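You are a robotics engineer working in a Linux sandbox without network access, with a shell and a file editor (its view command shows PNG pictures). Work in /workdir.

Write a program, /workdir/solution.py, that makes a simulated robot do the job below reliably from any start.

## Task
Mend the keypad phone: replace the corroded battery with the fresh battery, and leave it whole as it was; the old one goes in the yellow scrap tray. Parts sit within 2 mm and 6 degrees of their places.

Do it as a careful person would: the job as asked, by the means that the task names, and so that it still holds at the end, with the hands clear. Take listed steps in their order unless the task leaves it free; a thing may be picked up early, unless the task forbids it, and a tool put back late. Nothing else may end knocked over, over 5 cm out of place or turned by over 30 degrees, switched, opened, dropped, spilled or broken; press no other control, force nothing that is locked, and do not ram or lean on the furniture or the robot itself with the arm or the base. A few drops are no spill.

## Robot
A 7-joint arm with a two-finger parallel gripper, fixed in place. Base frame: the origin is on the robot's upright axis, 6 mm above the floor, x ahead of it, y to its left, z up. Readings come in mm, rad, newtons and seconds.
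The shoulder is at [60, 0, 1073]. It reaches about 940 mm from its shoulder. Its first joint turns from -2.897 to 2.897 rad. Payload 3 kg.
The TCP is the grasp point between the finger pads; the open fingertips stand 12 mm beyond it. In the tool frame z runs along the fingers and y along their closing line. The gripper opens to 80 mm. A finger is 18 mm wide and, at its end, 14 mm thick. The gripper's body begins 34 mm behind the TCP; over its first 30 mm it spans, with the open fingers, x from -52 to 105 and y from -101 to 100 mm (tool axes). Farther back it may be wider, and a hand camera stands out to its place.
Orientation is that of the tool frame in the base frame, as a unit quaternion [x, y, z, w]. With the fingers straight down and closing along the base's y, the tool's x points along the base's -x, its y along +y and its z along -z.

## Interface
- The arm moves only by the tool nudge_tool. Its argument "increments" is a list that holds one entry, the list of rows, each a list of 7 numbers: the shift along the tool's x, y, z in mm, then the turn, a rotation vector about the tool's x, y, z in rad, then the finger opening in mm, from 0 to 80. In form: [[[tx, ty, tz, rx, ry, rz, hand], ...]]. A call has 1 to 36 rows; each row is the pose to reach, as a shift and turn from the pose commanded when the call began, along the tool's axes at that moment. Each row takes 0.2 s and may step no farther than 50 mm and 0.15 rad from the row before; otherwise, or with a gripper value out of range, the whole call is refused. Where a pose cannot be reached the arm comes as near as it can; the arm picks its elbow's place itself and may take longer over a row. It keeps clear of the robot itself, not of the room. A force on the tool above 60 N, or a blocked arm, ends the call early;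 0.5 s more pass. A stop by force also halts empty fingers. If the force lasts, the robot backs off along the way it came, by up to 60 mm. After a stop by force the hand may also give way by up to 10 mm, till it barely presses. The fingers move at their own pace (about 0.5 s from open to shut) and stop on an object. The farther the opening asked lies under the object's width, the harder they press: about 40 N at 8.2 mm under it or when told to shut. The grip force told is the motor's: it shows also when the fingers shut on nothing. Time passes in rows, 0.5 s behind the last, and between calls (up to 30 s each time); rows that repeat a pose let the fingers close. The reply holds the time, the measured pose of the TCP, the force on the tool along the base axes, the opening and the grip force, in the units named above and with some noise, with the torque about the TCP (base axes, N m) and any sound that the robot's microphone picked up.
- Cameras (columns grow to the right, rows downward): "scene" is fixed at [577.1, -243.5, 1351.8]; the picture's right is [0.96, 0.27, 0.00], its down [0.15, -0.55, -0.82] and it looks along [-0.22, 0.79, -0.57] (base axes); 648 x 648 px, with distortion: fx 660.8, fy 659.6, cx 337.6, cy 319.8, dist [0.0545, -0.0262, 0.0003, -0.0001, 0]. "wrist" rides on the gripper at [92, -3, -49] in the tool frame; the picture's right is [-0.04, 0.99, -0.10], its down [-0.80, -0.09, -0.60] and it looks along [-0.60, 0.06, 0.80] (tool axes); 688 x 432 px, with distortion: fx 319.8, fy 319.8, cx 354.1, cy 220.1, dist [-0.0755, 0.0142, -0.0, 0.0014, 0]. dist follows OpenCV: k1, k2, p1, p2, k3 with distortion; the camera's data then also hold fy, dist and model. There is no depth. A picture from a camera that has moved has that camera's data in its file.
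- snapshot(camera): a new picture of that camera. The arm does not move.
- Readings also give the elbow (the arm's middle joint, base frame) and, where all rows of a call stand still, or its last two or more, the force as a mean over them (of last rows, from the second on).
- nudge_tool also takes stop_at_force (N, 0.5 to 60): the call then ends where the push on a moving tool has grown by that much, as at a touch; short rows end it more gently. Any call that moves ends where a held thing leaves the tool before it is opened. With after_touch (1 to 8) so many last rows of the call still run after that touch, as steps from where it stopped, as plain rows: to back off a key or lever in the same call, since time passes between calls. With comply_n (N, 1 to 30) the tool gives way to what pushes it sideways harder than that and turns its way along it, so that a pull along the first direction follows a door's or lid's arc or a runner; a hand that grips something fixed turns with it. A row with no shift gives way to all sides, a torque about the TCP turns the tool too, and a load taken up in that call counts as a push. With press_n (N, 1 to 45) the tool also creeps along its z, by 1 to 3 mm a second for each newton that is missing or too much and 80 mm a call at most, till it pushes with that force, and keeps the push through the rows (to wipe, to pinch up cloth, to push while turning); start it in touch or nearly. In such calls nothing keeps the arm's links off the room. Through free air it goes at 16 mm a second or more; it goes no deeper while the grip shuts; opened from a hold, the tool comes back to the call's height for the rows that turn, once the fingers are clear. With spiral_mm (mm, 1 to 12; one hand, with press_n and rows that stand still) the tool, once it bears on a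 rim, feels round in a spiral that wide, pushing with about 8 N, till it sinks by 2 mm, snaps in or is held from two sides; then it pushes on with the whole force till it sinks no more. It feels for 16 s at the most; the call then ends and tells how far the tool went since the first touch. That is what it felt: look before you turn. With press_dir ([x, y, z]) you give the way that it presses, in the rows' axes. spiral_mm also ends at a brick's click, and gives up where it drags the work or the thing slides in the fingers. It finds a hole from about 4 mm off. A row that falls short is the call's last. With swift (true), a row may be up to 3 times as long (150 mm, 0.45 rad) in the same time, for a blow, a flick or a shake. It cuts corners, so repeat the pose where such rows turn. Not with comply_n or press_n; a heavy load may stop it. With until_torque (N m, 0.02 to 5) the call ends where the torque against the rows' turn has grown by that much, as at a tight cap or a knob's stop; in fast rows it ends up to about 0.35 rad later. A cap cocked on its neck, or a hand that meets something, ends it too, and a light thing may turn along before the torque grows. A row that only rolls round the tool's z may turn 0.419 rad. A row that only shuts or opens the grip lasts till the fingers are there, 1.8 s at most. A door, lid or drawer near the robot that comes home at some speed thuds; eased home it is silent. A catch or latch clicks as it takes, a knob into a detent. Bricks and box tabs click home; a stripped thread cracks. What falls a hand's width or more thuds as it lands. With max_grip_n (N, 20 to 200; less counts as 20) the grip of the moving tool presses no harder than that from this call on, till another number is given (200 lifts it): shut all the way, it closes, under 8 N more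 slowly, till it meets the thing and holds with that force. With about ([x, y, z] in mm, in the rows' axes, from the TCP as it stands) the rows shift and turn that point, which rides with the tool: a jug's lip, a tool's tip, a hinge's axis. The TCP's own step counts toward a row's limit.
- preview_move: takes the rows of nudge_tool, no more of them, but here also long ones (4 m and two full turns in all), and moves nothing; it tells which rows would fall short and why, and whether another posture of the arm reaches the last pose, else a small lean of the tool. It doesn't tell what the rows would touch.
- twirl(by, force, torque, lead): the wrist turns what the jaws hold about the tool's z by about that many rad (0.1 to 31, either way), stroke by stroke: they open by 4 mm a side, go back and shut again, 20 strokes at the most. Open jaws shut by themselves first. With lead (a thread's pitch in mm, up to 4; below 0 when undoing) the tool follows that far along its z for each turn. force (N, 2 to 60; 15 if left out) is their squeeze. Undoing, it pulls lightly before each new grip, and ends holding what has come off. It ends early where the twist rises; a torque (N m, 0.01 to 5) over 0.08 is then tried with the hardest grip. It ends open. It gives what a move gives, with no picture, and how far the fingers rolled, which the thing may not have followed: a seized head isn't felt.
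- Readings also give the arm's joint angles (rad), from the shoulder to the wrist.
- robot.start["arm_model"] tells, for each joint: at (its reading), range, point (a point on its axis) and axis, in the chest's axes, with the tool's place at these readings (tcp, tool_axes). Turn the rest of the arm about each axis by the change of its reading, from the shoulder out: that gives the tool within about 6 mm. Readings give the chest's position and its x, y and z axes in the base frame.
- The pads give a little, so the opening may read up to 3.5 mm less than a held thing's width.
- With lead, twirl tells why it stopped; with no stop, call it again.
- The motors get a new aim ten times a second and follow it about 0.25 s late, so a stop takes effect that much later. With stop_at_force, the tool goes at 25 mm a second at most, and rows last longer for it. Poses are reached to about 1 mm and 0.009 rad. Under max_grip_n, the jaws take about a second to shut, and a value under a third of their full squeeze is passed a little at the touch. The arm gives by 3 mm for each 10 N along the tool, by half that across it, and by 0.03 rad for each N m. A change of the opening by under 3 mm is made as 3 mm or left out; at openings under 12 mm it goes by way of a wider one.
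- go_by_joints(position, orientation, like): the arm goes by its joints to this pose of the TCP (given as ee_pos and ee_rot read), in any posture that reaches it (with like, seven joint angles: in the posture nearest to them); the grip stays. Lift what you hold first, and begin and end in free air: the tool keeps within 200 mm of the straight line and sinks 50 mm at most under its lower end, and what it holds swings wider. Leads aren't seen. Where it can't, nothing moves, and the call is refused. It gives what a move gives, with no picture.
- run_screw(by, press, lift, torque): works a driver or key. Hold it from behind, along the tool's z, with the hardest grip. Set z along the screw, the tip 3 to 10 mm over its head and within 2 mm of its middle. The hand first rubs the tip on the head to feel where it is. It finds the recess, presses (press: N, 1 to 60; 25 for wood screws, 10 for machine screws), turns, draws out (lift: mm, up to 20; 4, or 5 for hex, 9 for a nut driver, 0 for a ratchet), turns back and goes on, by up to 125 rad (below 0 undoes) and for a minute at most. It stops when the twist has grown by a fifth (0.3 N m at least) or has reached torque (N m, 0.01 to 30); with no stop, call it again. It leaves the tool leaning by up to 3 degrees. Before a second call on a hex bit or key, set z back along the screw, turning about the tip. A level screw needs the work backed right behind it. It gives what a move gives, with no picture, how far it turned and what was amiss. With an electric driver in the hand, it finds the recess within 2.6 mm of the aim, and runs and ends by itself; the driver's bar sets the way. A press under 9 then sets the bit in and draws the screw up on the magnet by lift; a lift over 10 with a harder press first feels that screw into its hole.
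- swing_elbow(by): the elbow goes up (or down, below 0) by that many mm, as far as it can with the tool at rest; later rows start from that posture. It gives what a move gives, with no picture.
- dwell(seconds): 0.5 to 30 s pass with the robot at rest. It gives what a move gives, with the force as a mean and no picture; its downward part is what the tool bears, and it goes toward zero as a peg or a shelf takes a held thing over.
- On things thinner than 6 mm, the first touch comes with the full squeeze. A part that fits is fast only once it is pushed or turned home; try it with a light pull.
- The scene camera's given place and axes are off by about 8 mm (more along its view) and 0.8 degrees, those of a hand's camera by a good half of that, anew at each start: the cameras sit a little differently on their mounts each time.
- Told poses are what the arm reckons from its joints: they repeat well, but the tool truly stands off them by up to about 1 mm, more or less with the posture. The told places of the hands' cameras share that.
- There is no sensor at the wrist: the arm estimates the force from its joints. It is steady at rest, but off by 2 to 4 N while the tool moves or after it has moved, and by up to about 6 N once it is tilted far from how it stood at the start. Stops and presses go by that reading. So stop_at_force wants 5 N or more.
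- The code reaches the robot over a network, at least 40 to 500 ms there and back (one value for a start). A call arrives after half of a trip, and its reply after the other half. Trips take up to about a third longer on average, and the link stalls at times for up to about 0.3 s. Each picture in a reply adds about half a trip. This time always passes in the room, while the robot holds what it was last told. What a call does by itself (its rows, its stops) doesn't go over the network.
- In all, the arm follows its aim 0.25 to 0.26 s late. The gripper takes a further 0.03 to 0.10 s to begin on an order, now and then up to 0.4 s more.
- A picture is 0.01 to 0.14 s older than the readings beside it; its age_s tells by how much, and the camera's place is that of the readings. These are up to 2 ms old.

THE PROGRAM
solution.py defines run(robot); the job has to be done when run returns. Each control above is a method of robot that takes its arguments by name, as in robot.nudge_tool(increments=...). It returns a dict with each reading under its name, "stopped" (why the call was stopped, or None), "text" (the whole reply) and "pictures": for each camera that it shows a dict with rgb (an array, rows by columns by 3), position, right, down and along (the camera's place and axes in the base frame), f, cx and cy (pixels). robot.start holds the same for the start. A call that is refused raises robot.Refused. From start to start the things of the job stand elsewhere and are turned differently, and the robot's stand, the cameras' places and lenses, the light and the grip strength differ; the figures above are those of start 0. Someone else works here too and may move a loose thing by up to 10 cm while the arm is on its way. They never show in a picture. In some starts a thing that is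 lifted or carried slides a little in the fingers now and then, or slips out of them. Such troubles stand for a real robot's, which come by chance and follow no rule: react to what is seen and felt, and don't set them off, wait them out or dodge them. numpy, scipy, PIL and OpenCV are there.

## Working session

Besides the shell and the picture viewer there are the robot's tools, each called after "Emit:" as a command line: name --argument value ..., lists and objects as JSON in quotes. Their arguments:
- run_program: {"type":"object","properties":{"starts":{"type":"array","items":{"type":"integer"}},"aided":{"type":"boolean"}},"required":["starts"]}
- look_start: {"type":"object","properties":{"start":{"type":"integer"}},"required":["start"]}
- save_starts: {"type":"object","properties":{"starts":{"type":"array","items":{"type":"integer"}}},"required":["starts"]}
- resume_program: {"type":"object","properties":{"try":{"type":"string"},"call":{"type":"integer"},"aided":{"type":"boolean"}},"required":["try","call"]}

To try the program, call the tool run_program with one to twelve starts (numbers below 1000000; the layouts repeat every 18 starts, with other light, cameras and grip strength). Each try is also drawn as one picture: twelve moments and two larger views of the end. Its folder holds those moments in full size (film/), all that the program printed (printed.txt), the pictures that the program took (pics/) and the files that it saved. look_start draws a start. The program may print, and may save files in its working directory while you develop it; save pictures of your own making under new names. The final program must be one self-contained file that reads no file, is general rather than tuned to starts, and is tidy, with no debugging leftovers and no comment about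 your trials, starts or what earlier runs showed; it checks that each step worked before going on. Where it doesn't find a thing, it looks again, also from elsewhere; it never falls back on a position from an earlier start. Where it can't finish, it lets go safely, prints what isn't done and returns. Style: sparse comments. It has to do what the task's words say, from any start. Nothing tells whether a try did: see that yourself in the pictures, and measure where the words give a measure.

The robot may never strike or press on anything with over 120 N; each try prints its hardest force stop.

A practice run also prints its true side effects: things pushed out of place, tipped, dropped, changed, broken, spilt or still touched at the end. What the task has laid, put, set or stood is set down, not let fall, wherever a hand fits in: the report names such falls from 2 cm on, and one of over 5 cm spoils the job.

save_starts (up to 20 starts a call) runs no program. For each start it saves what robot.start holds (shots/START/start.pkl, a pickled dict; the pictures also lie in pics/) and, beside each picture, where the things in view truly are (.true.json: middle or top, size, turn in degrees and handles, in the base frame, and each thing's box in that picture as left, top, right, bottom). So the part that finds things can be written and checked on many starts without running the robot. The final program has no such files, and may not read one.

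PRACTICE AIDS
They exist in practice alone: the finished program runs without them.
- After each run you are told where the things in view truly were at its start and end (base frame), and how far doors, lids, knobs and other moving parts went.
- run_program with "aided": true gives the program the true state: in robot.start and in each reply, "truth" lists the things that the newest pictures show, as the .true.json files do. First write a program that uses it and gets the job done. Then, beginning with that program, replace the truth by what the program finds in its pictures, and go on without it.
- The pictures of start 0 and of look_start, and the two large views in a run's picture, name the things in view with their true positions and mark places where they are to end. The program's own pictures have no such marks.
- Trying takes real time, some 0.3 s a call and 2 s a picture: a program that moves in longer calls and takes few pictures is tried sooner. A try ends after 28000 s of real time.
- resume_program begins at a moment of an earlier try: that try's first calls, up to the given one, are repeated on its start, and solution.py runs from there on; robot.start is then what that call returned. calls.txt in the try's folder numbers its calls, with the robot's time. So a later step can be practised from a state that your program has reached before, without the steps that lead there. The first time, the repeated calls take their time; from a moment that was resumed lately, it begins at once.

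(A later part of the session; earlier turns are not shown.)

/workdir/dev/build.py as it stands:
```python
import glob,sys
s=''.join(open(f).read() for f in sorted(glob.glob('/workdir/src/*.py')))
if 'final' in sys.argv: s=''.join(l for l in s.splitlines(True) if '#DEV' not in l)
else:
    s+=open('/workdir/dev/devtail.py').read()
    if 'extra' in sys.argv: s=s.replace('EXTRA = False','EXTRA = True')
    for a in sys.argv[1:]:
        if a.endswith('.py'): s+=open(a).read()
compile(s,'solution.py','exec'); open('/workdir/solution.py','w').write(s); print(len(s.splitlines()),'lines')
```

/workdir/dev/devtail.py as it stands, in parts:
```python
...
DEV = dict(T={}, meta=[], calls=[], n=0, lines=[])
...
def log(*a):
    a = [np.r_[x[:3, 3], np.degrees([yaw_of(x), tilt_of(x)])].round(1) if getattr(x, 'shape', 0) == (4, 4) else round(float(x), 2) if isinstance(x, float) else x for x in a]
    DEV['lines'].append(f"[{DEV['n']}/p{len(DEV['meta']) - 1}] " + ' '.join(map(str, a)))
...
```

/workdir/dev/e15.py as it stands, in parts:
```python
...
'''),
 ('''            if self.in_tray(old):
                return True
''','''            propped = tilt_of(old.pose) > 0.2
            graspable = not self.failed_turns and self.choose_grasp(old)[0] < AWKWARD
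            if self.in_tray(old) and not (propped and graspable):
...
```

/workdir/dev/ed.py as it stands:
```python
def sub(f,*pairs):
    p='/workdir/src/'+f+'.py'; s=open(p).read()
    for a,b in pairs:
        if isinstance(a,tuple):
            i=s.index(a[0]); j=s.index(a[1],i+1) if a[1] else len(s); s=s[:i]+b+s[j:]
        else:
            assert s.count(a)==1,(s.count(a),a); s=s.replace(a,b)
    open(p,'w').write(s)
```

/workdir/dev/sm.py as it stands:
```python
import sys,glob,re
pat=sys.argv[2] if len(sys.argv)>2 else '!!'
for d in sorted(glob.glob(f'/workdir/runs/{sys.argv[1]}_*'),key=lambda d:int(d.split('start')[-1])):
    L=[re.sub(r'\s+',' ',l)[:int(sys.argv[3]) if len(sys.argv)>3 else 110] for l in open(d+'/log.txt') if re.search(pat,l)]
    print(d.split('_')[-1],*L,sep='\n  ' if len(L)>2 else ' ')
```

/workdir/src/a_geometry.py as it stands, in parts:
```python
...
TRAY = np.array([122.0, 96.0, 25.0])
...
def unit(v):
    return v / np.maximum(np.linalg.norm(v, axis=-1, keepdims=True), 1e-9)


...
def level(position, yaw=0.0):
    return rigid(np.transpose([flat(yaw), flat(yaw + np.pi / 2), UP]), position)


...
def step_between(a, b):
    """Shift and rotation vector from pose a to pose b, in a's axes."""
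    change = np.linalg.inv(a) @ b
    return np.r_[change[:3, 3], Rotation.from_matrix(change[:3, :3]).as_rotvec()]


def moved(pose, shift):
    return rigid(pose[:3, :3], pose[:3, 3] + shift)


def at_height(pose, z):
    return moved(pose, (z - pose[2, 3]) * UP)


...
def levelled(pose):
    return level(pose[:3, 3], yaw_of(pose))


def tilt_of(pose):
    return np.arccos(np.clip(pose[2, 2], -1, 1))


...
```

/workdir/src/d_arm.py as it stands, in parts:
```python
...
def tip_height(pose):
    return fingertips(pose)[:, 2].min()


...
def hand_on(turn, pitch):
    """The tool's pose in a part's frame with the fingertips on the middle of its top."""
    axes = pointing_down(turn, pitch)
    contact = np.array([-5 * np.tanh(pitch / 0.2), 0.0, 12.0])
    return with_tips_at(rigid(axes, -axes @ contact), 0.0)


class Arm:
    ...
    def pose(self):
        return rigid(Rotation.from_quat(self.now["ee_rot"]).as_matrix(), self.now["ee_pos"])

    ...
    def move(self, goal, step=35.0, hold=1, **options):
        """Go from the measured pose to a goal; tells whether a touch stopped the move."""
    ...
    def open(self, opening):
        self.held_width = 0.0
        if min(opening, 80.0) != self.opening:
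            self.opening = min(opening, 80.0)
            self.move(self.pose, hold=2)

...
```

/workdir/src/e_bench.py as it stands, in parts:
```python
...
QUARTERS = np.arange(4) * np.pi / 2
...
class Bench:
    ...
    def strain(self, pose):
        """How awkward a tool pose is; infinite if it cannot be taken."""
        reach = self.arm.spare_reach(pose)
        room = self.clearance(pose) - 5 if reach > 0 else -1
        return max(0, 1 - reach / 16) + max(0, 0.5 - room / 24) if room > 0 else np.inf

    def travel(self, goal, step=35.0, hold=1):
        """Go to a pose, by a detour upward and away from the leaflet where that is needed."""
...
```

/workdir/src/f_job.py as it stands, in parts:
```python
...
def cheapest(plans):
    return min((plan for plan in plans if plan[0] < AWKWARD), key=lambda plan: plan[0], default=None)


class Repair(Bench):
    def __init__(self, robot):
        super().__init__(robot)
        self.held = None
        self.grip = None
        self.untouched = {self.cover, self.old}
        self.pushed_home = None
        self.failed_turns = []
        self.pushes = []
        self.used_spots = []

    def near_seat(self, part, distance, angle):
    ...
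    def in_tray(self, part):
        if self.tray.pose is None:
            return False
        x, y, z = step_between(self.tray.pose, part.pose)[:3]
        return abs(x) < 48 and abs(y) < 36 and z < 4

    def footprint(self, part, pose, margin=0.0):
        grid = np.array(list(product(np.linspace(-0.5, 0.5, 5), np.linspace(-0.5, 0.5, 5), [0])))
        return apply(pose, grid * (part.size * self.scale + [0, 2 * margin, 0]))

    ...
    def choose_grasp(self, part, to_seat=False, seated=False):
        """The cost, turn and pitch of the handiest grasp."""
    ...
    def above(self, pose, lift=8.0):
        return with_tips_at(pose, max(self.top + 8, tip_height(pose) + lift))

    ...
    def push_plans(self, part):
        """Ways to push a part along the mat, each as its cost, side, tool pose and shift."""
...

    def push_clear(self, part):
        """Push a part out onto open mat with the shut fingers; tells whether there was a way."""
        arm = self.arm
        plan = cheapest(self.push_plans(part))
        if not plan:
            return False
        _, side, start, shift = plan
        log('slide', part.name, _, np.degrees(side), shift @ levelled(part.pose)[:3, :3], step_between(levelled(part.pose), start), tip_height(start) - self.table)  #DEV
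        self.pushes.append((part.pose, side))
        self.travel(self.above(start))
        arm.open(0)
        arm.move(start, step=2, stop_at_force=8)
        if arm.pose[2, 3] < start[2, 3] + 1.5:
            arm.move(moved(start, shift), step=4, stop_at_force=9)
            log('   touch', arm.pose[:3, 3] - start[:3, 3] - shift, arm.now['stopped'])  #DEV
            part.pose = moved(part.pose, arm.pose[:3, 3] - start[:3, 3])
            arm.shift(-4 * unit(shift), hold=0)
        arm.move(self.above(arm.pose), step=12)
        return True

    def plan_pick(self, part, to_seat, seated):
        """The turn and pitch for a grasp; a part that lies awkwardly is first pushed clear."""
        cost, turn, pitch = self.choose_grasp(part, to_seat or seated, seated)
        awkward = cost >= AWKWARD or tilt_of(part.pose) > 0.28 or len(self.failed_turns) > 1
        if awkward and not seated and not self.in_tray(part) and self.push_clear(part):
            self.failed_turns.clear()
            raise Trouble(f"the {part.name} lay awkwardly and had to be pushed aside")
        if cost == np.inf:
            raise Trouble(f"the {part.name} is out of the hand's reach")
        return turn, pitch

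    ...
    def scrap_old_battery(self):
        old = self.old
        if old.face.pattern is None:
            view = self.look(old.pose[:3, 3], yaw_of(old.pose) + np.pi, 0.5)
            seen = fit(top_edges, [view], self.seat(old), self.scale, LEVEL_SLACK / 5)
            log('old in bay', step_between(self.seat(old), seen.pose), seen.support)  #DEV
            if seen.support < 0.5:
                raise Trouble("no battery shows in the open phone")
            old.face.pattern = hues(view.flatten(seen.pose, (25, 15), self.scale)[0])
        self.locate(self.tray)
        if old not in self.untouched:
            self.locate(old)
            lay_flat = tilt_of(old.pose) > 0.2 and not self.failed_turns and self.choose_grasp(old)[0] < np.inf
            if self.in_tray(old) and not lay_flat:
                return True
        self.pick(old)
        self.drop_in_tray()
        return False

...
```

Emit:
run_program --starts '[1034,1035,1037,1038,1039,1040,1041,1042]' --aided true

```text
start 1034: the program ran to its end; ended at 312 s after 228 calls; force stops 0; side effects: none; picture: runs/046_start1034/film.png
truly, at the start (base frame, mm): fresh battery middle [454.0, 589.0, 761.0], turned 145.0 degrees; red keypad phone middle [285.0, 712.0, 768.0], turned -38.0 degrees; battery cover middle [274.0, 721.0, 771.0], turned -38.0 degrees; scrap top [96.0, 742.0, 748.0], turned -14.0 degrees; yellow scrap tray middle [96.0, 742.0, 757.0], turned -14.0 degrees
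truly, at the end (base frame, mm): red keypad phone middle [285.0, 712.0, 768.0], turned -38.0 degrees; battery cover middle [274.0, 721.0, 771.0], turned -38.0 degrees; corroded battery middle [94.0, 742.0, 750.0], turned -40.0 degrees; scrap top [96.0, 742.0, 748.0], turned -14.0 degrees; yellow scrap tray middle [96.0, 742.0, 757.0], turned -14.0 degrees; battery rest middle [455.0, 584.0, 751.0], turned -50.0 degrees; leaflet middle [462.0, 865.0, 876.0], turned -49.0 degrees; eye cup middle [506.0, 363.0, 753.0], turned -74.0 degrees
[63] Trouble: the part slipped out of the fingers.
[85] Trouble: the part slipped out of the fingers.
[228] The phone is mended.
calls 228 pics 56 cpu 15

start 1035: the program ran to its end; ended at 542 s after 350 calls; force stops 0; side effects: none; picture: runs/046_start1035/film.png
truly, at the start (base frame, mm): fresh battery middle [41.0, 552.0, 754.0], turned 107.0 degrees; red keypad phone middle [270.0, 558.0, 762.0], turned -40.0 degrees; battery cover middle [258.0, 568.0, 765.0], turned -40.0 degrees; scrap top [432.0, 403.0, 741.0], turned -44.0 degrees; battery rest middle [39.0, 557.0, 744.0], turned -58.0 degrees; leaflet middle [394.0, 668.0, 870.0], turned -42.0 degrees
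truly, at the end (base frame, mm): red keypad phone middle [270.0, 558.0, 762.0], turned -40.0 degrees; battery cover middle [258.0, 568.0, 765.0], turned -40.0 degrees; corroded battery middle [430.0, 405.0, 744.0], turned -100.0 degrees; scrap top [432.0, 403.0, 741.0], turned -44.0 degrees; leaflet middle [394.0, 668.0, 870.0], turned -42.0 degrees; yellow scrap tray middle [432.0, 403.0, 750.0], turned -44.0 degrees; battery rest middle [39.0, 557.0, 744.0], turned -58.0 degrees; eye cup middle [481.0, 236.0, 745.0], turned -29.0 degrees
[71] Trouble: the part slipped out of the fingers.
[92] Trouble: the part slipped out of the fingers.
[106] Trouble: the cover lay awkwardly and had to be pushed aside.
[203] Trouble: the part slipped out of the fingers.
[350] The phone is mended.
calls 350 pics 68 cpu 22

start 1037: the program ran to its end; ended at 345 s after 252 calls; force stops 0; side effects: none; picture: runs/046_start1037/film.png
truly, at the start (base frame, mm): fresh battery middle [5.0, 716.0, 756.0], turned 167.0 degrees; red keypad phone middle [230.0, 684.0, 763.0], turned -39.0 degrees; battery cover middle [218.0, 694.0, 766.0], turned -39.0 degrees; scrap top [358.0, 568.0, 741.0], turned -30.0 degrees; eye cup middle [507.0, 264.0, 745.0], turned -23.0 degrees; optical head middle [591.0, 375.0, 808.0], turned -23.0 degrees; eye cup middle [444.0, 348.0, 745.0], turned -52.0 degrees; stop collar middle [620.0, 263.0, 744.0], turned -42.0 degrees; focus arm middle [739.0, 282.0, 771.0], turned 13.0 degrees
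truly, at the end (base frame, mm): red keypad phone middle [230.0, 684.0, 763.0], turned -39.0 degrees; battery cover middle [218.0, 694.0, 766.0], turned -40.0 degrees; corroded battery middle [338.0, 607.0, 754.0], turned -31.0 degrees; scrap top [358.0, 570.0, 741.0], turned -31.0 degrees; yellow scrap tray middle [358.0, 570.0, 749.0], turned -31.0 degrees; battery rest middle [9.0, 716.0, 745.0], turned -17.0 degrees; leaflet middle [424.0, 829.0, 869.0], turned -34.0 degrees; eye cup middle [444.0, 348.0, 745.0], turned -52.0 degrees
[35] Trouble: the part slipped out of the fingers.
[64] Trouble: the part slipped out of the fingers.
[78] Trouble: a finger finds no room beside the corroded battery.
[107] Trouble: the part slipped out of the fingers.
[121] Trouble: the fresh battery lay awkwardly and had to be pushed aside.
[175] Trouble: the cover lay awkwardly and had to be pushed aside.
[240] Trouble: a finger finds no room beside the corroded battery.
[252] The phone is mended.
calls 252 pics 65 cpu 31

start 1038: the program ran to its end; ended at 473 s after 303 calls; force stops 0; side effects: none; picture: runs/046_start1038/film.png
truly, at the start (base frame, mm): fresh battery middle [533.0, 409.0, 757.0], turned 120.0 degrees; red keypad phone middle [410.0, 541.0, 763.0], turned -46.0 degrees; battery cover middle [401.0, 551.0, 767.0], turned -46.0 degrees; scrap top [238.0, 647.0, 744.0], turned -47.0 degrees; yellow scrap tray middle [238.0, 647.0, 752.0], turned -47.0 degrees
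truly, at the end (base frame, mm): red keypad phone middle [410.0, 541.0, 763.0], turned -46.0 degrees; battery cover middle [401.0, 551.0, 767.0], turned -46.0 degrees; corroded battery middle [236.0, 648.0, 746.0], turned -50.0 degrees; scrap top [238.0, 648.0, 744.0], turned -47.0 degrees; yellow scrap tray middle [238.0, 648.0, 752.0], turned -47.0 degrees; leaflet middle [620.0, 598.0, 873.0], turned -53.0 degrees; battery rest middle [531.0, 412.0, 747.0], turned -43.0 degrees
[100] Trouble: the part slipped out of the fingers.
[119] Trouble: the part slipped out of the fingers.
[205] Trouble: the part slipped out of the fingers.
[225] Trouble: the part slipped out of the fingers.
[239] Trouble: the cover lay awkwardly and had to be pushed aside.
[303] The phone is mended.
calls 303 pics 69 cpu 22

start 1039: the program ran to its end; ended at 339 s after 192 calls; force stops 0; side effects: none; picture: runs/046_start1039/film.png
truly, at the start (base frame, mm): fresh battery middle [192.0, 612.0, 758.0], turned 136.0 degrees; red keypad phone middle [380.0, 616.0, 765.0], turned -44.0 degrees; battery cover middle [370.0, 626.0, 769.0], turned -44.0 degrees; scrap top [513.0, 451.0, 744.0], turned -39.0 degrees; battery rest middle [188.0, 610.0, 748.0], turned -34.0 degrees
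truly, at the end (base frame, mm): red keypad phone middle [380.0, 616.0, 765.0], turned -44.0 degrees; battery cover middle [370.0, 626.0, 769.0], turned -44.0 degrees; corroded battery middle [498.0, 468.0, 747.0], turned -41.0 degrees; scrap top [513.0, 451.0, 744.0], turned -39.0 degrees; battery rest middle [188.0, 610.0, 748.0], turned -34.0 degrees; yellow scrap tray middle [513.0, 451.0, 753.0], turned -39.0 degrees; leaflet middle [642.0, 789.0, 873.0], turned -38.0 degrees
[35] Trouble: the part slipped out of the fingers.
[64] Trouble: the part slipped out of the fingers.
[131] Trouble: the cover lay awkwardly and had to be pushed aside.
[192] The phone is mended.
calls 192 pics 48 cpu 14

start 1040: the program ran to its end; ended at 256 s after 191 calls; force stops 0; side effects: none; picture: runs/046_start1040/film.png
truly, at the start (base frame, mm): fresh battery middle [297.0, 745.0, 765.0], turned -73.0 degrees; red keypad phone middle [418.0, 579.0, 774.0], turned -52.0 degrees; battery cover middle [409.0, 590.0, 777.0], turned -52.0 degrees; scrap top [526.0, 422.0, 752.0], turned -65.0 degrees; yellow scrap tray middle [526.0, 422.0, 761.0], turned -65.0 degrees; battery rest middle [298.0, 741.0, 756.0], turned -73.0 degrees
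truly, at the end (base frame, mm): red keypad phone middle [418.0, 579.0, 774.0], turned -52.0 degrees; battery cover middle [409.0, 590.0, 777.0], turned -51.0 degrees; corroded battery middle [524.0, 424.0, 755.0], turned -40.0 degrees; scrap top [526.0, 422.0, 752.0], turned -65.0 degrees; yellow scrap tray middle [526.0, 422.0, 761.0], turned -65.0 degrees; battery rest middle [298.0, 741.0, 756.0], turned -73.0 degrees; leaflet middle [626.0, 665.0, 881.0], turned -51.0 degrees
[191] The phone is mended.
calls 191 pics 46 cpu 11

start 1041: the program ran to its end; ended at 520 s after 305 calls; force stops 0; side effects: none; picture: runs/046_start1041/film.png
truly, at the start (base frame, mm): fresh battery middle [259.0, 680.0, 757.0], turned 152.0 degrees; red keypad phone middle [406.0, 608.0, 765.0], turned -48.0 degrees; battery cover middle [396.0, 619.0, 768.0], turned -48.0 degrees; scrap top [533.0, 435.0, 744.0], turned -31.0 degrees; eye cup middle [594.0, 180.0, 749.0], turned -12.0 degrees; yellow scrap tray middle [533.0, 435.0, 752.0], turned -31.0 degrees; eye cup middle [622.0, 105.0, 749.0], turned -44.0 degrees; optical head middle [741.0, 268.0, 810.0], turned -50.0 degrees
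truly, at the end (base frame, mm): red keypad phone middle [406.0, 608.0, 765.0], turned -48.0 degrees; battery cover middle [396.0, 619.0, 768.0], turned -49.0 degrees; corroded battery middle [532.0, 437.0, 746.0], turned -60.0 degrees; scrap top [533.0, 435.0, 744.0], turned -31.0 degrees; battery rest middle [259.0, 682.0, 747.0], turned -55.0 degrees; leaflet middle [533.0, 806.0, 873.0], turned -30.0 degrees; yellow scrap tray middle [533.0, 435.0, 752.0], turned -31.0 degrees
[66] Trouble: the part slipped out of the fingers.
[130] Trouble: the part slipped out of the fingers.
[144] Trouble: the fresh battery lay awkwardly and had to be pushed aside.
[158] Trouble: the fresh battery lay awkwardly and had to be pushed aside.
[178] Trouble: the part slipped out of the fingers.
[305] The phone is mended.
calls 305 pics 65 cpu 28

start 1042: the program ran to its end; ended at 414 s after 279 calls; force stops 0; side effects: none; picture: runs/046_start1042/film.png
truly, at the start (base frame, mm): fresh battery middle [144.0, 732.0, 763.0], turned 148.0 degrees; red keypad phone middle [292.0, 761.0, 769.0], turned -41.0 degrees; battery cover middle [281.0, 770.0, 773.0], turned -41.0 degrees; scrap top [432.0, 633.0, 749.0], turned -36.0 degrees; battery rest middle [144.0, 728.0, 752.0], turned -47.0 degrees
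truly, at the end (base frame, mm): red keypad phone middle [292.0, 761.0, 769.0], turned -41.0 degrees; battery cover middle [281.0, 770.0, 773.0], turned -41.0 degrees; corroded battery middle [417.0, 648.0, 751.0], turned -40.0 degrees; scrap top [432.0, 633.0, 749.0], turned -36.0 degrees; battery rest middle [144.0, 728.0, 752.0], turned -47.0 degrees; yellow scrap tray middle [432.0, 633.0, 757.0], turned -36.0 degrees; leaflet middle [417.0, 988.0, 877.0], turned -52.0 degrees
[70] Trouble: the part slipped out of the fingers.
[120] Trouble: the part slipped out of the fingers.
[134] Trouble: the fresh battery lay awkwardly and had to be pushed aside.
[154] Trouble: the part slipped out of the fingers.
[168] Trouble: the fresh battery lay awkwardly and had to be pushed aside.
[279] The phone is mended.
calls 279 pics 63 cpu 29
```

```bash
cd /workdir/dev && grep -v 'cand\|match' ../runs/046_start1037/log.txt | sed -n '/^\[64/,/^\[90/p' | head -22| cut -c1-150; sed -n '/^\[75\]/,/^\[79\]/p' ../runs/046_start1037/moves.txt | cut -c1-250;  python3 data.py 3 0.7 046_start1037:18,19,20,21,22,23
```

```text
[64/p17] !! Trouble: the part slipped out of the fingers.
[65/p17] == scrap_old_battery 84.0
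[68/p18] located scrap tray [357.1 569.8 753.3 -30.    0. ] ('truth', [-0.9, 1.8, -8.7], -30.0, 0) 
[74/p21] located corroded battery [336.1 606.5 756.6 -29.9  25.7] ('truth', [0.1, -0.5, -12.4], -30.0, 25) 
[74/p21] grasp corroded battery [180.  15.] 20.65 130.08 18.76
[74/p21] grasp corroded battery [180.  15.] 20.65 130.08 18.76
[76/p22]    still there [-0.3   0.12 -0.02  0.02 -0.11 -0.1 ] 1.0
[78/p22]    descent True 11.14
[78/p22] !! Trouble: a finger finds no room beside the corroded battery.
[79/p22] == scrap_old_battery 103.1
[82/p23] located scrap tray [357.8 568.9 753.3 150.    0. ] ('truth', [-0.2, -0.1, -8.7], -31.0, 0) 
[88/p26] located corroded battery [337.4 607.1 756.5 -30.4  25. ] ('truth', [0.4, 0.1, -11.5], -31.0, 25) 
[88/p26] == fit_fresh_battery 112.7
[96/p29] located fresh battery [  4.3 716.4 758.6 167.5   0. ] ('truth', [-0.7, 0.4, 0.6], 167.0, 0) 
[96/p29]    off seat [-183.45 -117.36   -9.78   -0.     -0.   -152.53]
[96/p29] grasp fresh battery [180.   0.] 0.0 16.05 40.89
[98/p30]    still there [-0.09 -0.02  0.09  0.01  0.04 -0.04] 1.0
[100/p30]    descent False -0.2
[104/p30] grip 33.8 35.0 35.2
[106/p30] DROPPED 4
[107/p30] !! Trouble: the part slipped out of the fingers.
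[108/p30] == fit_fresh_battery 145.7
[75] t96.4 n4 [19.624, 6.811, 29.167, -0.001, -0.189, -0.0, 80.0] {} -> [341.8, 602.4, 795.4] F [-0.64, 1.14, 0.27] w 80.0 g 0.0  
[77] t98.5 n3 [0.0, 0.0, 0.0, -0.0, -0.0, -0.0, 44.014] {} -> [341.9, 602.5, 795.5] F [-0.95, 1.06, 0.61] w 44.9 g 0.1  
[78] t101.9 n17 [3.776, -0.588, 30.573, -0.005, 0.001, -0.001, 44.014] {'stop_at_force': 8} -> [342.1, 604.6, 775.9] F [-0.1, 1.5, 1.0] w 44.9 g 0.2  stopped in row 14: the force on the tool changed by as much as was asked; the commanded pose now lie
[79] t103.1 n3 [-2.907, -0.076, -15.643, 0.0, 0.0, -0.0, 44.014] {} -> [340.9, 604.4, 791.1] F [0.1, 1.1, -0.9] w 44.9 g 0.1  
```

View /workdir/pics/m.png

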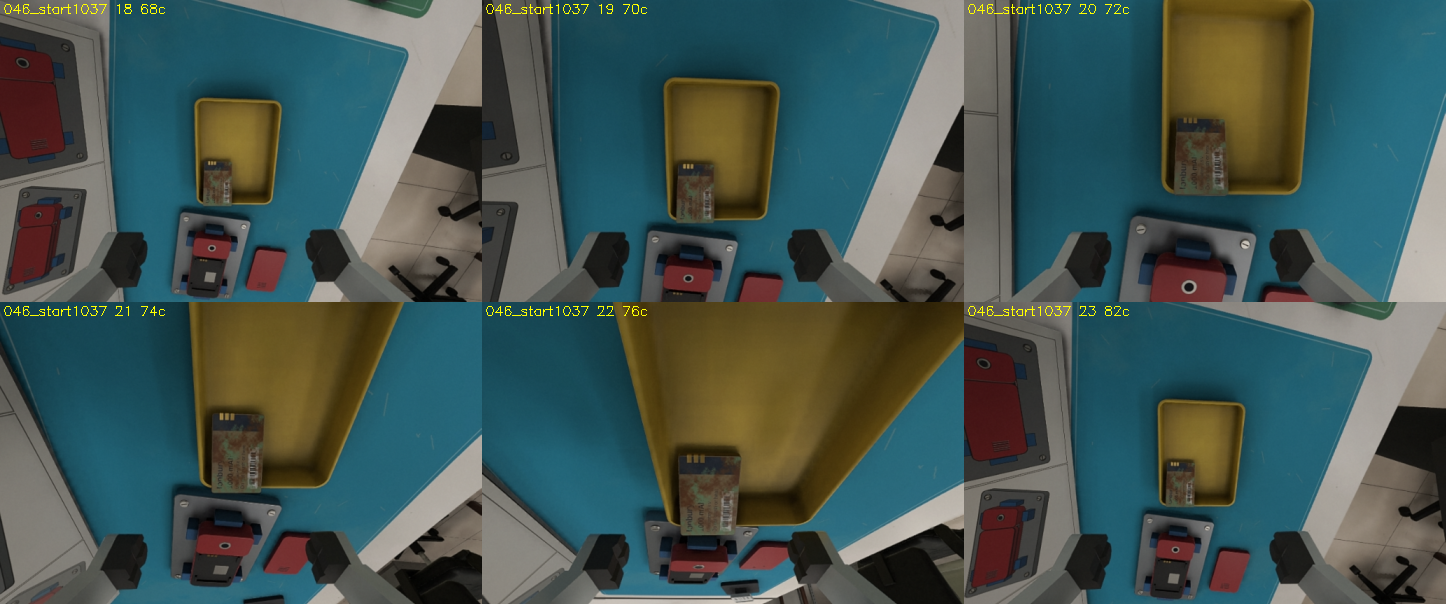

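```bash
cd /workdir/dev && cat > e.py <<'EOF'
from ed import sub
sub('f_job',
(('    def push_clear(self','    def plan_pick'),'''    def push_along(self, part, start, shift):
        """Push a part sideways with the shut fingers, stopping at any resistance."""
        arm = self.arm
        self.travel(self.above(start))
        arm.open(0)
        arm.move(start, step=2, stop_at_force=8)
        if arm.pose[2, 3] < start[2, 3] + 1.5:
            arm.move(moved(start, shift), step=4, stop_at_force=9)
            log('   touch', arm.pose[:3, 3] - start[:3, 3] - shift, arm.now['stopped'])  #DEV
            part.pose = moved(part.pose, arm.pose[:3, 3] - start[:3, 3])
            arm.shift(-4 * unit(shift), hold=0)
        arm.move(self.above(arm.pose), step=12)

    def push_clear(self, part):
        """Push a part out onto open mat; tells whether there was a way."""
        plan = cheapest(self.push_plans(part))
        if plan:
            _, side, start, shift = plan
            log('slide', part.name, _, np.degrees(side), shift @ levelled(part.pose)[:3, :3], step_between(levelled(part.pose), start), tip_height(start) - self.table)  #DEV
            self.pushes.append((part.pose, side))
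            self.push_along(part, start, shift)
        return bool(plan)

    def push_off_rim(self, part):
        """Nudge a part that is propped on the tray's rim down into the tray; tells whether it did."""
        rim = self.table + TRAY[2] * self.scale
        downhill = unit(part.pose[:3, 2] * [1, 1, 0])
        behind = level(part.pose[:3, 3] - 46 * downhill, np.arctan2(downhill[1], downhill[0]))
        starts = [at_height(behind, rim + 1) @ hand_on(turn, pitch)
                  for turn, pitch in product(QUARTERS, (0, 0.25))]
        plan = cheapest((self.strain(start) + self.strain(moved(start, 32 * downhill)), start)
                        for start in starts)
        if not plan or self.footprint(part, part.pose)[:, 2].max() < rim + 3:
            return False
        self.push_along(part, plan[1], 32 * downhill)
        return True

'''),
('''            lay_flat = tilt_of(old.pose) > 0.2 and not self.failed_turns and self.choose_grasp(old)[0] < np.inf
            if self.in_tray(old) and not lay_flat:
                return True
''','''            if self.in_tray(old):
                self.tray_checks += 1
                return self.tray_checks > 3 or not self.push_off_rim(old)
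'''),
('        self.pushes = []\n','        self.pushes = []\n        self.tray_checks = 0\n'),
)
EOF
python3 e.py; python3 state.py 046_start1037 1 "print(r.carry_out(r.scrap_old_battery)); return" 65; grep -l 'corroded.* 27)' ../runs/033_start1006/log.txt; grep 'located cor\|== scrap' ../runs/033_start1006/log.txt | cut -c1-140
```

```text
1678 lines
../runs/033_start1006/log.txt
[73/p18] == scrap_old_battery 113.9
[92/p22] == scrap_old_battery 147.3
[101/p26] located corroded battery [406.  666.1 766.  -36.2  28.4] ('truth', [1.0, -0.9, -11.0], -36.0, 27)
```

Emit:
resume_program --try "046_start1037" --call 65 --aided true

```text
start 1037: the program ran to its end; ended at 126 s after 25 calls; force stops 0; side effects: none; picture: runs/047_start1037/film.png
truly, at the start (base frame, mm): fresh battery middle [5.0, 716.0, 756.0], turned 167.0 degrees; red keypad phone middle [230.0, 684.0, 763.0], turned -39.0 degrees; battery cover middle [218.0, 694.0, 766.0], turned -39.0 degrees; scrap top [358.0, 568.0, 741.0], turned -30.0 degrees; eye cup middle [507.0, 264.0, 745.0], turned -23.0 degrees; optical head middle [591.0, 375.0, 808.0], turned -23.0 degrees; eye cup middle [444.0, 348.0, 745.0], turned -52.0 degrees; stop collar middle [620.0, 263.0, 744.0], turned -42.0 degrees; focus arm middle [739.0, 282.0, 771.0], turned 13.0 degrees
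truly, at the end (base frame, mm): fresh battery middle [5.0, 716.0, 756.0], turned 167.0 degrees; red keypad phone middle [230.0, 684.0, 763.0], turned -39.0 degrees; battery cover middle [160.0, 620.0, 740.0], turned -39.0 degrees; corroded battery middle [340.0, 604.0, 744.0], turned -30.0 degrees; scrap top [358.0, 568.0, 741.0], turned -30.0 degrees; yellow scrap tray middle [358.0, 568.0, 749.0], turned -30.0 degrees; leaflet middle [424.0, 829.0, 869.0], turned -34.0 degrees; eye cup middle [444.0, 348.0, 745.0], turned -52.0 degrees; battery rest middle [9.0, 715.0, 745.0], turned -17.0 degrees; optical head middle [591.0, 375.0, 808.0], turned -23.0 degrees; eye cup middle [507.0, 264.0, 745.0], turned -23.0 degrees
[24] True
calls 24 pics 8 cpu 5
```

```bash
cd /workdir/dev && python3 sm.py 047 'located|touch|!!' 140 | head -20; python3 state.py 034_start1016 1 "print(r.carry_out(r.scrap_old_battery)); return" 65
```

```text
start1037
  [3/p0] located scrap tray [356.4 569.3 753.5 150. 0. ] ('truth', [-1.6, 1.3, -8.5], -30.0, 0) 
  [9/p3] located corroded battery [335.9 606.7 756.7 -29.9 25.3] ('truth', [-0.1, -0.3, -12.3], -30.0, 25) 
  [13/p3] touch [-0.04 0.18 0.47] None 
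  [18/p4] located scrap tray [359.7 568.1 753.5 -30. 0. ] ('truth', [1.7, 0.1, -8.5], -30.0, 0) 
  [24/p7] located corroded battery [338.9 604.5 745.5 -30.2 0. ] ('truth', [-1.1, 0.5, -0.5], -30.0, 0) 
  [24/p7] !! True 
1678 lines
```

Emit:
resume_program --try "034_start1016" --call 65 --aided true

```text
start 1016: the program ran to its end; ended at 192 s after 55 calls; force stops 0; side effects: none; picture: runs/048_start1016/film.png
truly, at the start (base frame, mm): fresh battery middle [454.0, 589.0, 761.0], turned 145.0 degrees; red keypad phone middle [285.0, 712.0, 768.0], turned -38.0 degrees; battery cover middle [274.0, 721.0, 771.0], turned -38.0 degrees; scrap top [96.0, 742.0, 748.0], turned -14.0 degrees
truly, at the end (base frame, mm): fresh battery middle [454.0, 589.0, 761.0], turned 145.0 degrees; red keypad phone middle [285.0, 712.0, 768.0], turned -38.0 degrees; battery cover middle [216.0, 649.0, 747.0], turned -36.0 degrees; corroded battery middle [94.0, 743.0, 750.0], turned -10.0 degrees; scrap top [96.0, 742.0, 748.0], turned -14.0 degrees; yellow scrap tray middle [96.0, 742.0, 757.0], turned -14.0 degrees; leaflet middle [462.0, 865.0, 876.0], turned -49.0 degrees; battery rest middle [455.0, 584.0, 751.0], turned -50.0 degrees; label feeder middle [-209.0, 1062.0, 781.0], turned -38.0 degrees
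[15] Trouble: the corroded battery lay awkwardly and had to be pushed aside.
[54] True
calls 54 pics 14 cpu 8
```

```bash
cd /workdir/dev && python3 sm.py 048 'located|touch|slide|!!' 140 | head -30; python3 state.py 034_start1008 2 "pass" 90
```

```text
start1016
  [3/p0] located scrap tray [ 92. 743.1 760.3 170. 0. ] ('truth', [-4.0, 1.1, -8.7], -14.0, 0) 
  [9/p3] located corroded battery [182.3 729.8 761.3 -14.1 32.7] ('truth', [1.3, -0.2, -13.7], -14.0, 33) 
  [9/p3] slide corroded battery 4.16 90.0 [ 0.09 65. 0. ] [ -0.05 -35.4 -3.08 2.22 -2.22 -0. ] 2.0 
  [13/p3] touch [ 0.19 -0.32 -0.76] None 
  [15/p3] !! Trouble: the corroded battery lay awkwardly and had to be pushed aside. 
  [19/p4] located scrap tray [ 95.4 744.4 760.3 170. 0. ] ('truth', [-0.6, 2.4, -8.7], -14.0, 0) 
  [27/p7] located corroded battery [199.7 781.4 748.8 -14.4 0. ] ('truth', [-0.3, -0.6, -0.2], -14.0, 0) 
  [48/p10] located scrap tray [ 92.4 741.7 760.3 -10. 0. ] ('truth', [-3.6, -0.3, -8.7], -14.0, 0) 
  [54/p13] located corroded battery [ 94.4 742.4 752.1 -9.5 0. ] ('truth', [0.4, -0.6, -0.9], -10.0, 0) 
  [54/p13] !! True 
1678 lines
```

Emit:
resume_program --try "034_start1008" --call 90 --aided true

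```text
start 1008: the program ran to its end; ended at 1231 s after 494 calls; force stops 0; side effects: none; picture: runs/049_start1008/film.png
truly, at the start (base frame, mm): fresh battery middle [299.0, 505.0, 753.0], turned -53.0 degrees; red keypad phone middle [436.0, 491.0, 758.0], turned -52.0 degrees; battery cover middle [427.0, 502.0, 762.0], turned -52.0 degrees; scrap top [570.0, 325.0, 738.0], turned -47.0 degrees; battery rest middle [300.0, 500.0, 742.0], turned -54.0 degrees
truly, at the end (base frame, mm): fresh battery middle [314.0, 551.0, 737.0], turned -85.0 degrees; red keypad phone middle [436.0, 491.0, 758.0], turned -52.0 degrees; battery cover middle [346.0, 490.0, 738.0], turned -60.0 degrees; corroded battery middle [553.0, 343.0, 741.0], turned -50.0 degrees; scrap top [570.0, 325.0, 738.0], turned -47.0 degrees; battery rest middle [285.0, 483.0, 742.0], turned -62.0 degrees; leaflet middle [662.0, 529.0, 867.0], turned -48.0 degrees; yellow scrap tray middle [570.0, 325.0, 747.0], turned -47.0 degrees
ad to be pushed aside.
[27] Trouble: the fresh battery lay awkwardly and had to be pushed aside.
[41] Trouble: the fresh battery lay awkwardly and had to be pushed aside.
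[53] Trouble: a finger finds no room beside the fresh battery.
[65] Trouble: a finger finds no room beside the fresh battery.
[77] Trouble: a finger finds no room beside the fresh battery.
[89] Trouble: a finger finds no room beside the fresh battery.
[101] Trouble: a finger finds no room beside the fresh battery.
[113] Trouble: a finger finds no room beside the fresh battery.
[125] Trouble: a finger finds no room beside the fresh battery.
[137] Trouble: a finger finds no room beside the fresh battery.
[149] Trouble: a finger finds no room beside the fresh battery.
[161] Trouble: a finger finds no room beside the fresh battery.
[173] Trouble: a finger finds no room beside the fresh battery.
[185] Trouble: a finger finds no room beside the fresh battery.
[197] Trouble: a finger finds no room beside the fresh battery.
[209] Trouble: a finger finds no room beside the fresh battery.
[221] Trouble: a finger finds no room beside the fresh battery.
[233] Trouble: a finger finds no room beside the fresh battery.
[245] Trouble: a finger finds no room beside the fresh battery.
[246] fit_fresh_battery False
[259] Trouble: the cover lay awkwardly and had to be pushed aside.
[273] Trouble: the cover lay awkwardly and had to be pushed aside.
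[285] Trouble: a finger finds no room beside the cover.
[297] Trouble: a finger finds no room beside the cover.
[309] Trouble: a finger finds no room beside the cover.
[321] Trouble: a finger finds no room beside the cover.
[333] Trouble: a finger finds no room beside the cover.
[345] Trouble: a finger finds no room beside the cover.
[357] Trouble: a finger finds no room beside the cover.
[369] Trouble: a finger finds no room beside the cover.
[381] Trouble: a finger finds no room beside the cover.
[393] Trouble: a finger finds no room beside the cover.
[405] Trouble: a finger finds no room beside the cover.
[417] Trouble: a finger finds no room beside the cover.
[429] Trouble: a finger finds no room beside the cover.
[441] Trouble: a finger finds no room beside the cover.
[453] Trouble: a finger finds no room beside the cover.
[465] Trouble: a finger finds no room beside the cover.
[477] Trouble: a finger finds no room beside the cover.
[489] Trouble: a finger finds no room beside the cover.
[490] close_phone False
[493] stand_back True
calls 493 pics 156 cpu 119
```

```bash
cd /workdir/dev && python3 sm.py 049 'located|touch|slide|turn over|!!' 140 | head -40
```

```text
start1008
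  [7/p2] located fresh battery [350.9 526.6 746.5 -95.7 16.8] ('truth', [-2.1, 0.6, -7.5], -96.0, 163) OVERTURNED 
  [7/p2] slide fresh battery 0.73 180.0 [-80. 0. 0.] [44.25 0. 10.34 3.14 -0. 0. ] 10.46 
  [11/p2] touch [ 0.44 -0.24 0.38] None 
  [13/p2] !! Trouble: the fresh battery lay awkwardly and had to be pushed aside. 
  [21/p5] located fresh battery [351.9 555.1 738.9 -95.7 0. ] ('truth', [-1.1, 0.1, -0.1], -96.0, 180) OVERTURNED 
  [21/p5] slide fresh battery 9.41 0.0 [34.3 -6.95 0. ] [-44.14 3.77 9.44 0.31 3.13 0. ] 2.0 
  [25/p5] touch [0.71 0.01 0.24] None 
  [27/p5] !! Trouble: the fresh battery lay awkwardly and had to be pushed aside. 
  [35/p8] located fresh battery [ 342.3 530.9 738.7 -107.6 0. ] ('truth', [-1.7, -0.1, -0.3], -108.0, 180) OVERTURNED 
  [35/p8] slide fresh battery 17.57 0.0 [34.3 6.95 0. ] [-44.14 -9.77 9.67 3.13 0.31 0. ] 2.0 
  [39/p8] touch [-0.45 0.3 0.04] None 
  [41/p8] !! Trouble: the fresh battery lay awkwardly and had to be pushed aside. 
  [49/p11] located fresh battery [338.6 506.8 739. 84.1 0. ] ('truth', [-1.4, -0.2, -0.0], -96.0, 180) OVERTURNED 
  [53/p12] !! Trouble: a finger finds no room beside the fresh battery. 
  [61/p15] located fresh battery [338.5 506.8 738.9 84.1 0. ] ('truth', [-1.5, -0.2, -0.1], -96.0, 180) OVERTURNED 
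  [65/p16] !! Trouble: a finger finds no room beside the fresh battery. 
  [73/p19] located fresh battery [338.5 506.7 739.2 84.1 0. ] ('truth', [-1.5, -0.3, 0.2], -96.0, 180) OVERTURNED 
  [77/p20] !! Trouble: a finger finds no room beside the fresh battery. 
  [85/p23] located fresh battery [338.6 506.9 738.9 -95.8 0. ] ('truth', [-1.4, -0.1, -0.1], -96.0, 180) OVERTURNED 
  [89/p24] !! Trouble: a finger finds no room beside the fresh battery. 
  [97/p27] located fresh battery [338.7 506.6 738.8 -95.9 0. ] ('truth', [-1.3, -0.4, -0.2], -96.0, 180) OVERTURNED 
  [101/p28] !! Trouble: a finger finds no room beside the fresh battery. 
  [109/p31] located fresh battery [338.7 506.9 739.1 84.1 0. ] ('truth', [-1.3, -0.1, 0.1], -96.0, 180) OVERTURNED 
  [113/p32] !! Trouble: a finger finds no room beside the fresh battery. 
  [121/p35] located fresh battery [338.8 506.8 739.3 -95.9 0. ] ('truth', [-1.2, -0.2, 0.3], -96.0, 180) OVERTURNED 
  [125/p36] !! Trouble: a finger finds no room beside the fresh battery. 
  [133/p39] located fresh battery [338.8 506.7 739.4 84.2 0. ] ('truth', [-1.2, -0.3, 0.4], -96.0, 180) OVERTURNED 
  [137/p40] !! Trouble: a finger finds no room beside the fresh battery. 
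  [145/p43] located fresh battery [338.7 506.7 738.7 -95.9 0. ] ('truth', [-1.3, -0.3, -0.3], -96.0, 180) OVERTURNED 
  [149/p44] !! Trouble: a finger finds no room beside the fresh battery. 
  [157/p47] located fresh battery [338.7 506.8 739.2 84.1 0. ] ('truth', [-1.3, -0.2, 0.2], -96.0, 180) OVERTURNED 
  [161/p48] !! Trouble: a finger finds no room beside the fresh battery. 
  [169/p51] located fresh battery [338.8 506.8 739.1 84.1 0. ] ('truth', [-1.2, -0.2, 0.1], -96.0, 180) OVERTURNED 
  [173/p52] !! Trouble: a finger finds no room beside the fresh battery. 
  [181/p55] located fresh battery [338.8 506.7 738.8 -95.9 0. ] ('truth', [-1.2, -0.3, -0.2], -96.0, 180) OVERTURNED 
  [185/p56] !! Trouble: a finger finds no room beside the fresh battery. 
  [193/p59] located fresh battery [338.6 507. 738.8 84.1 0. ] ('truth', [-1.4, -0.0, -0.2], -96.0, 180) OVERTURNED 
  [197/p60] !! Trouble: a finger finds no room beside the fresh battery. 
  [205/p63] located fresh battery [338.8 506.8 739.4 84.2 0. ] ('truth', [-1.2, -0.2, 0.4], -96.0, 180) OVERTURNED 
```

```bash
cd /workdir/dev && cat build.py && wc -l ../src/*.py && cat ../src/a_geometry.py
```

```text
import glob,sys
s=''.join(open(f).read() for f in sorted(glob.glob('/workdir/src/*.py')))
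if 'final' in sys.argv: s=''.join(l for l in s.splitlines(True) if '#DEV' not in l)
else:
    s+=open('/workdir/dev/devtail.py').read()
    if 'extra' in sys.argv: s=s.replace('EXTRA = False','EXTRA = True')
    for a in sys.argv[1:]:
        if a.endswith('.py'): s+=open(a).read()
compile(s,'solution.py','exec'); open('/workdir/solution.py','w').write(s); print(len(s.splitlines()),'lines')
  110 ../src/a_geometry.py
  234 ../src/b_fit.py
  257 ../src/c_find.py
  191 ../src/d_arm.py
  318 ../src/e_bench.py
  511 ../src/f_job.py
 1621 total
"""Swap the battery of a keypad phone that lies face down in a jig.

Lengths are in mm. A part's frame has its origin in the middle of its top face,
x toward the phone's lens end and z out of that face.
"""
import re
from contextlib import suppress
from dataclasses import dataclass
from itertools import combinations, product

import cv2
import numpy as np
from scipy import ndimage
from scipy.spatial.transform import Rotation

UP = np.array([0.0, 0.0, 1.0])

# Length, width and height at nominal size; the true scale is measured on the phone.
PHONE = np.array([108.0, 46.15, 14.7])
HEAD = np.array([28.4, 46.15, 6.9])
COVER = np.array([78.9, 46.2, 6.7])
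BATTERY = np.array([51.3, 32.9, 5.3])
TRAY = np.array([122.0, 96.0, 25.0])
LENS_X = 41.55
GRILLE_X = -28.0
BAND_X = 15.0
COVER_SEAT = np.array([-14.55, 0.0, 0.0])
BATTERY_SEAT = np.array([-10.8, 0.0, -1.8])
JIG_HEIGHT = 31.0
BATTERY_STAND = np.array([28.0, 24.0, 14.0])

# The jig's plate and blocks and the open phone, each as its x and its size from the table up.
JIG_BOXES = [(0, (147, 96, 8.5)), (0, (123, 24, 22)), (-38, (16, 66, 22)), (38, (16, 66, 22)),
             (0, (108, 46, 24.3)), (39.8, (28.4, 46, JIG_HEIGHT))]

# Points on the gripper's body, its camera and the wrist, in the tool frame.
HAND = np.array([[x, y, -34.0] for x in (-28, 28) for y in (-101, -50, 0, 50, 101)]
                + [[x, y, z] for x, z in ((108, -34), (68, -34), (-52, -45)) for y in (-24, 24)]
                + [[x, y, z] for x in (-65, 65) for y in (-65, 65) for z in (-130, -300)])


class Trouble(Exception):
    """A step that could not be done."""


def flat(angle):
    return np.array([np.cos(angle), np.sin(angle), 0.0])


def wrap(angle):
    return (angle + np.pi) % (2 * np.pi) - np.pi


def unit(v):
    return v / np.maximum(np.linalg.norm(v, axis=-1, keepdims=True), 1e-9)


def rigid(rotation, position):
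    pose = np.eye(4)
    pose[:3, :3], pose[:3, 3] = rotation, position
    return pose


def level(position, yaw=0.0):
    return rigid(np.transpose([flat(yaw), flat(yaw + np.pi / 2), UP]), position)


def turned(yaw):
    return level(np.zeros(3), yaw)


def offset(step):
    """The pose for a shift and a rotation vector."""
    return rigid(cv2.Rodrigues(np.array(step[3:6], float))[0], step[:3])


def step_between(a, b):
    """Shift and rotation vector from pose a to pose b, in a's axes."""
    change = np.linalg.inv(a) @ b
    return np.r_[change[:3, 3], Rotation.from_matrix(change[:3, :3]).as_rotvec()]


def moved(pose, shift):
    return rigid(pose[:3, :3], pose[:3, 3] + shift)


def at_height(pose, z):
    return moved(pose, (z - pose[2, 3]) * UP)


def apply(pose, points):
    return np.asarray(points) @ pose[:3, :3].T + pose[:3, 3]


def yaw_of(pose):
    return np.arctan2(pose[1, 0], pose[0, 0])


def levelled(pose):
    return level(pose[:3, 3], yaw_of(pose))


def tilt_of(pose):
    return np.arccos(np.clip(pose[2, 2], -1, 1))


def apart(a, b):
    return np.linalg.norm(a[:2, 3] - b[:2, 3])
```

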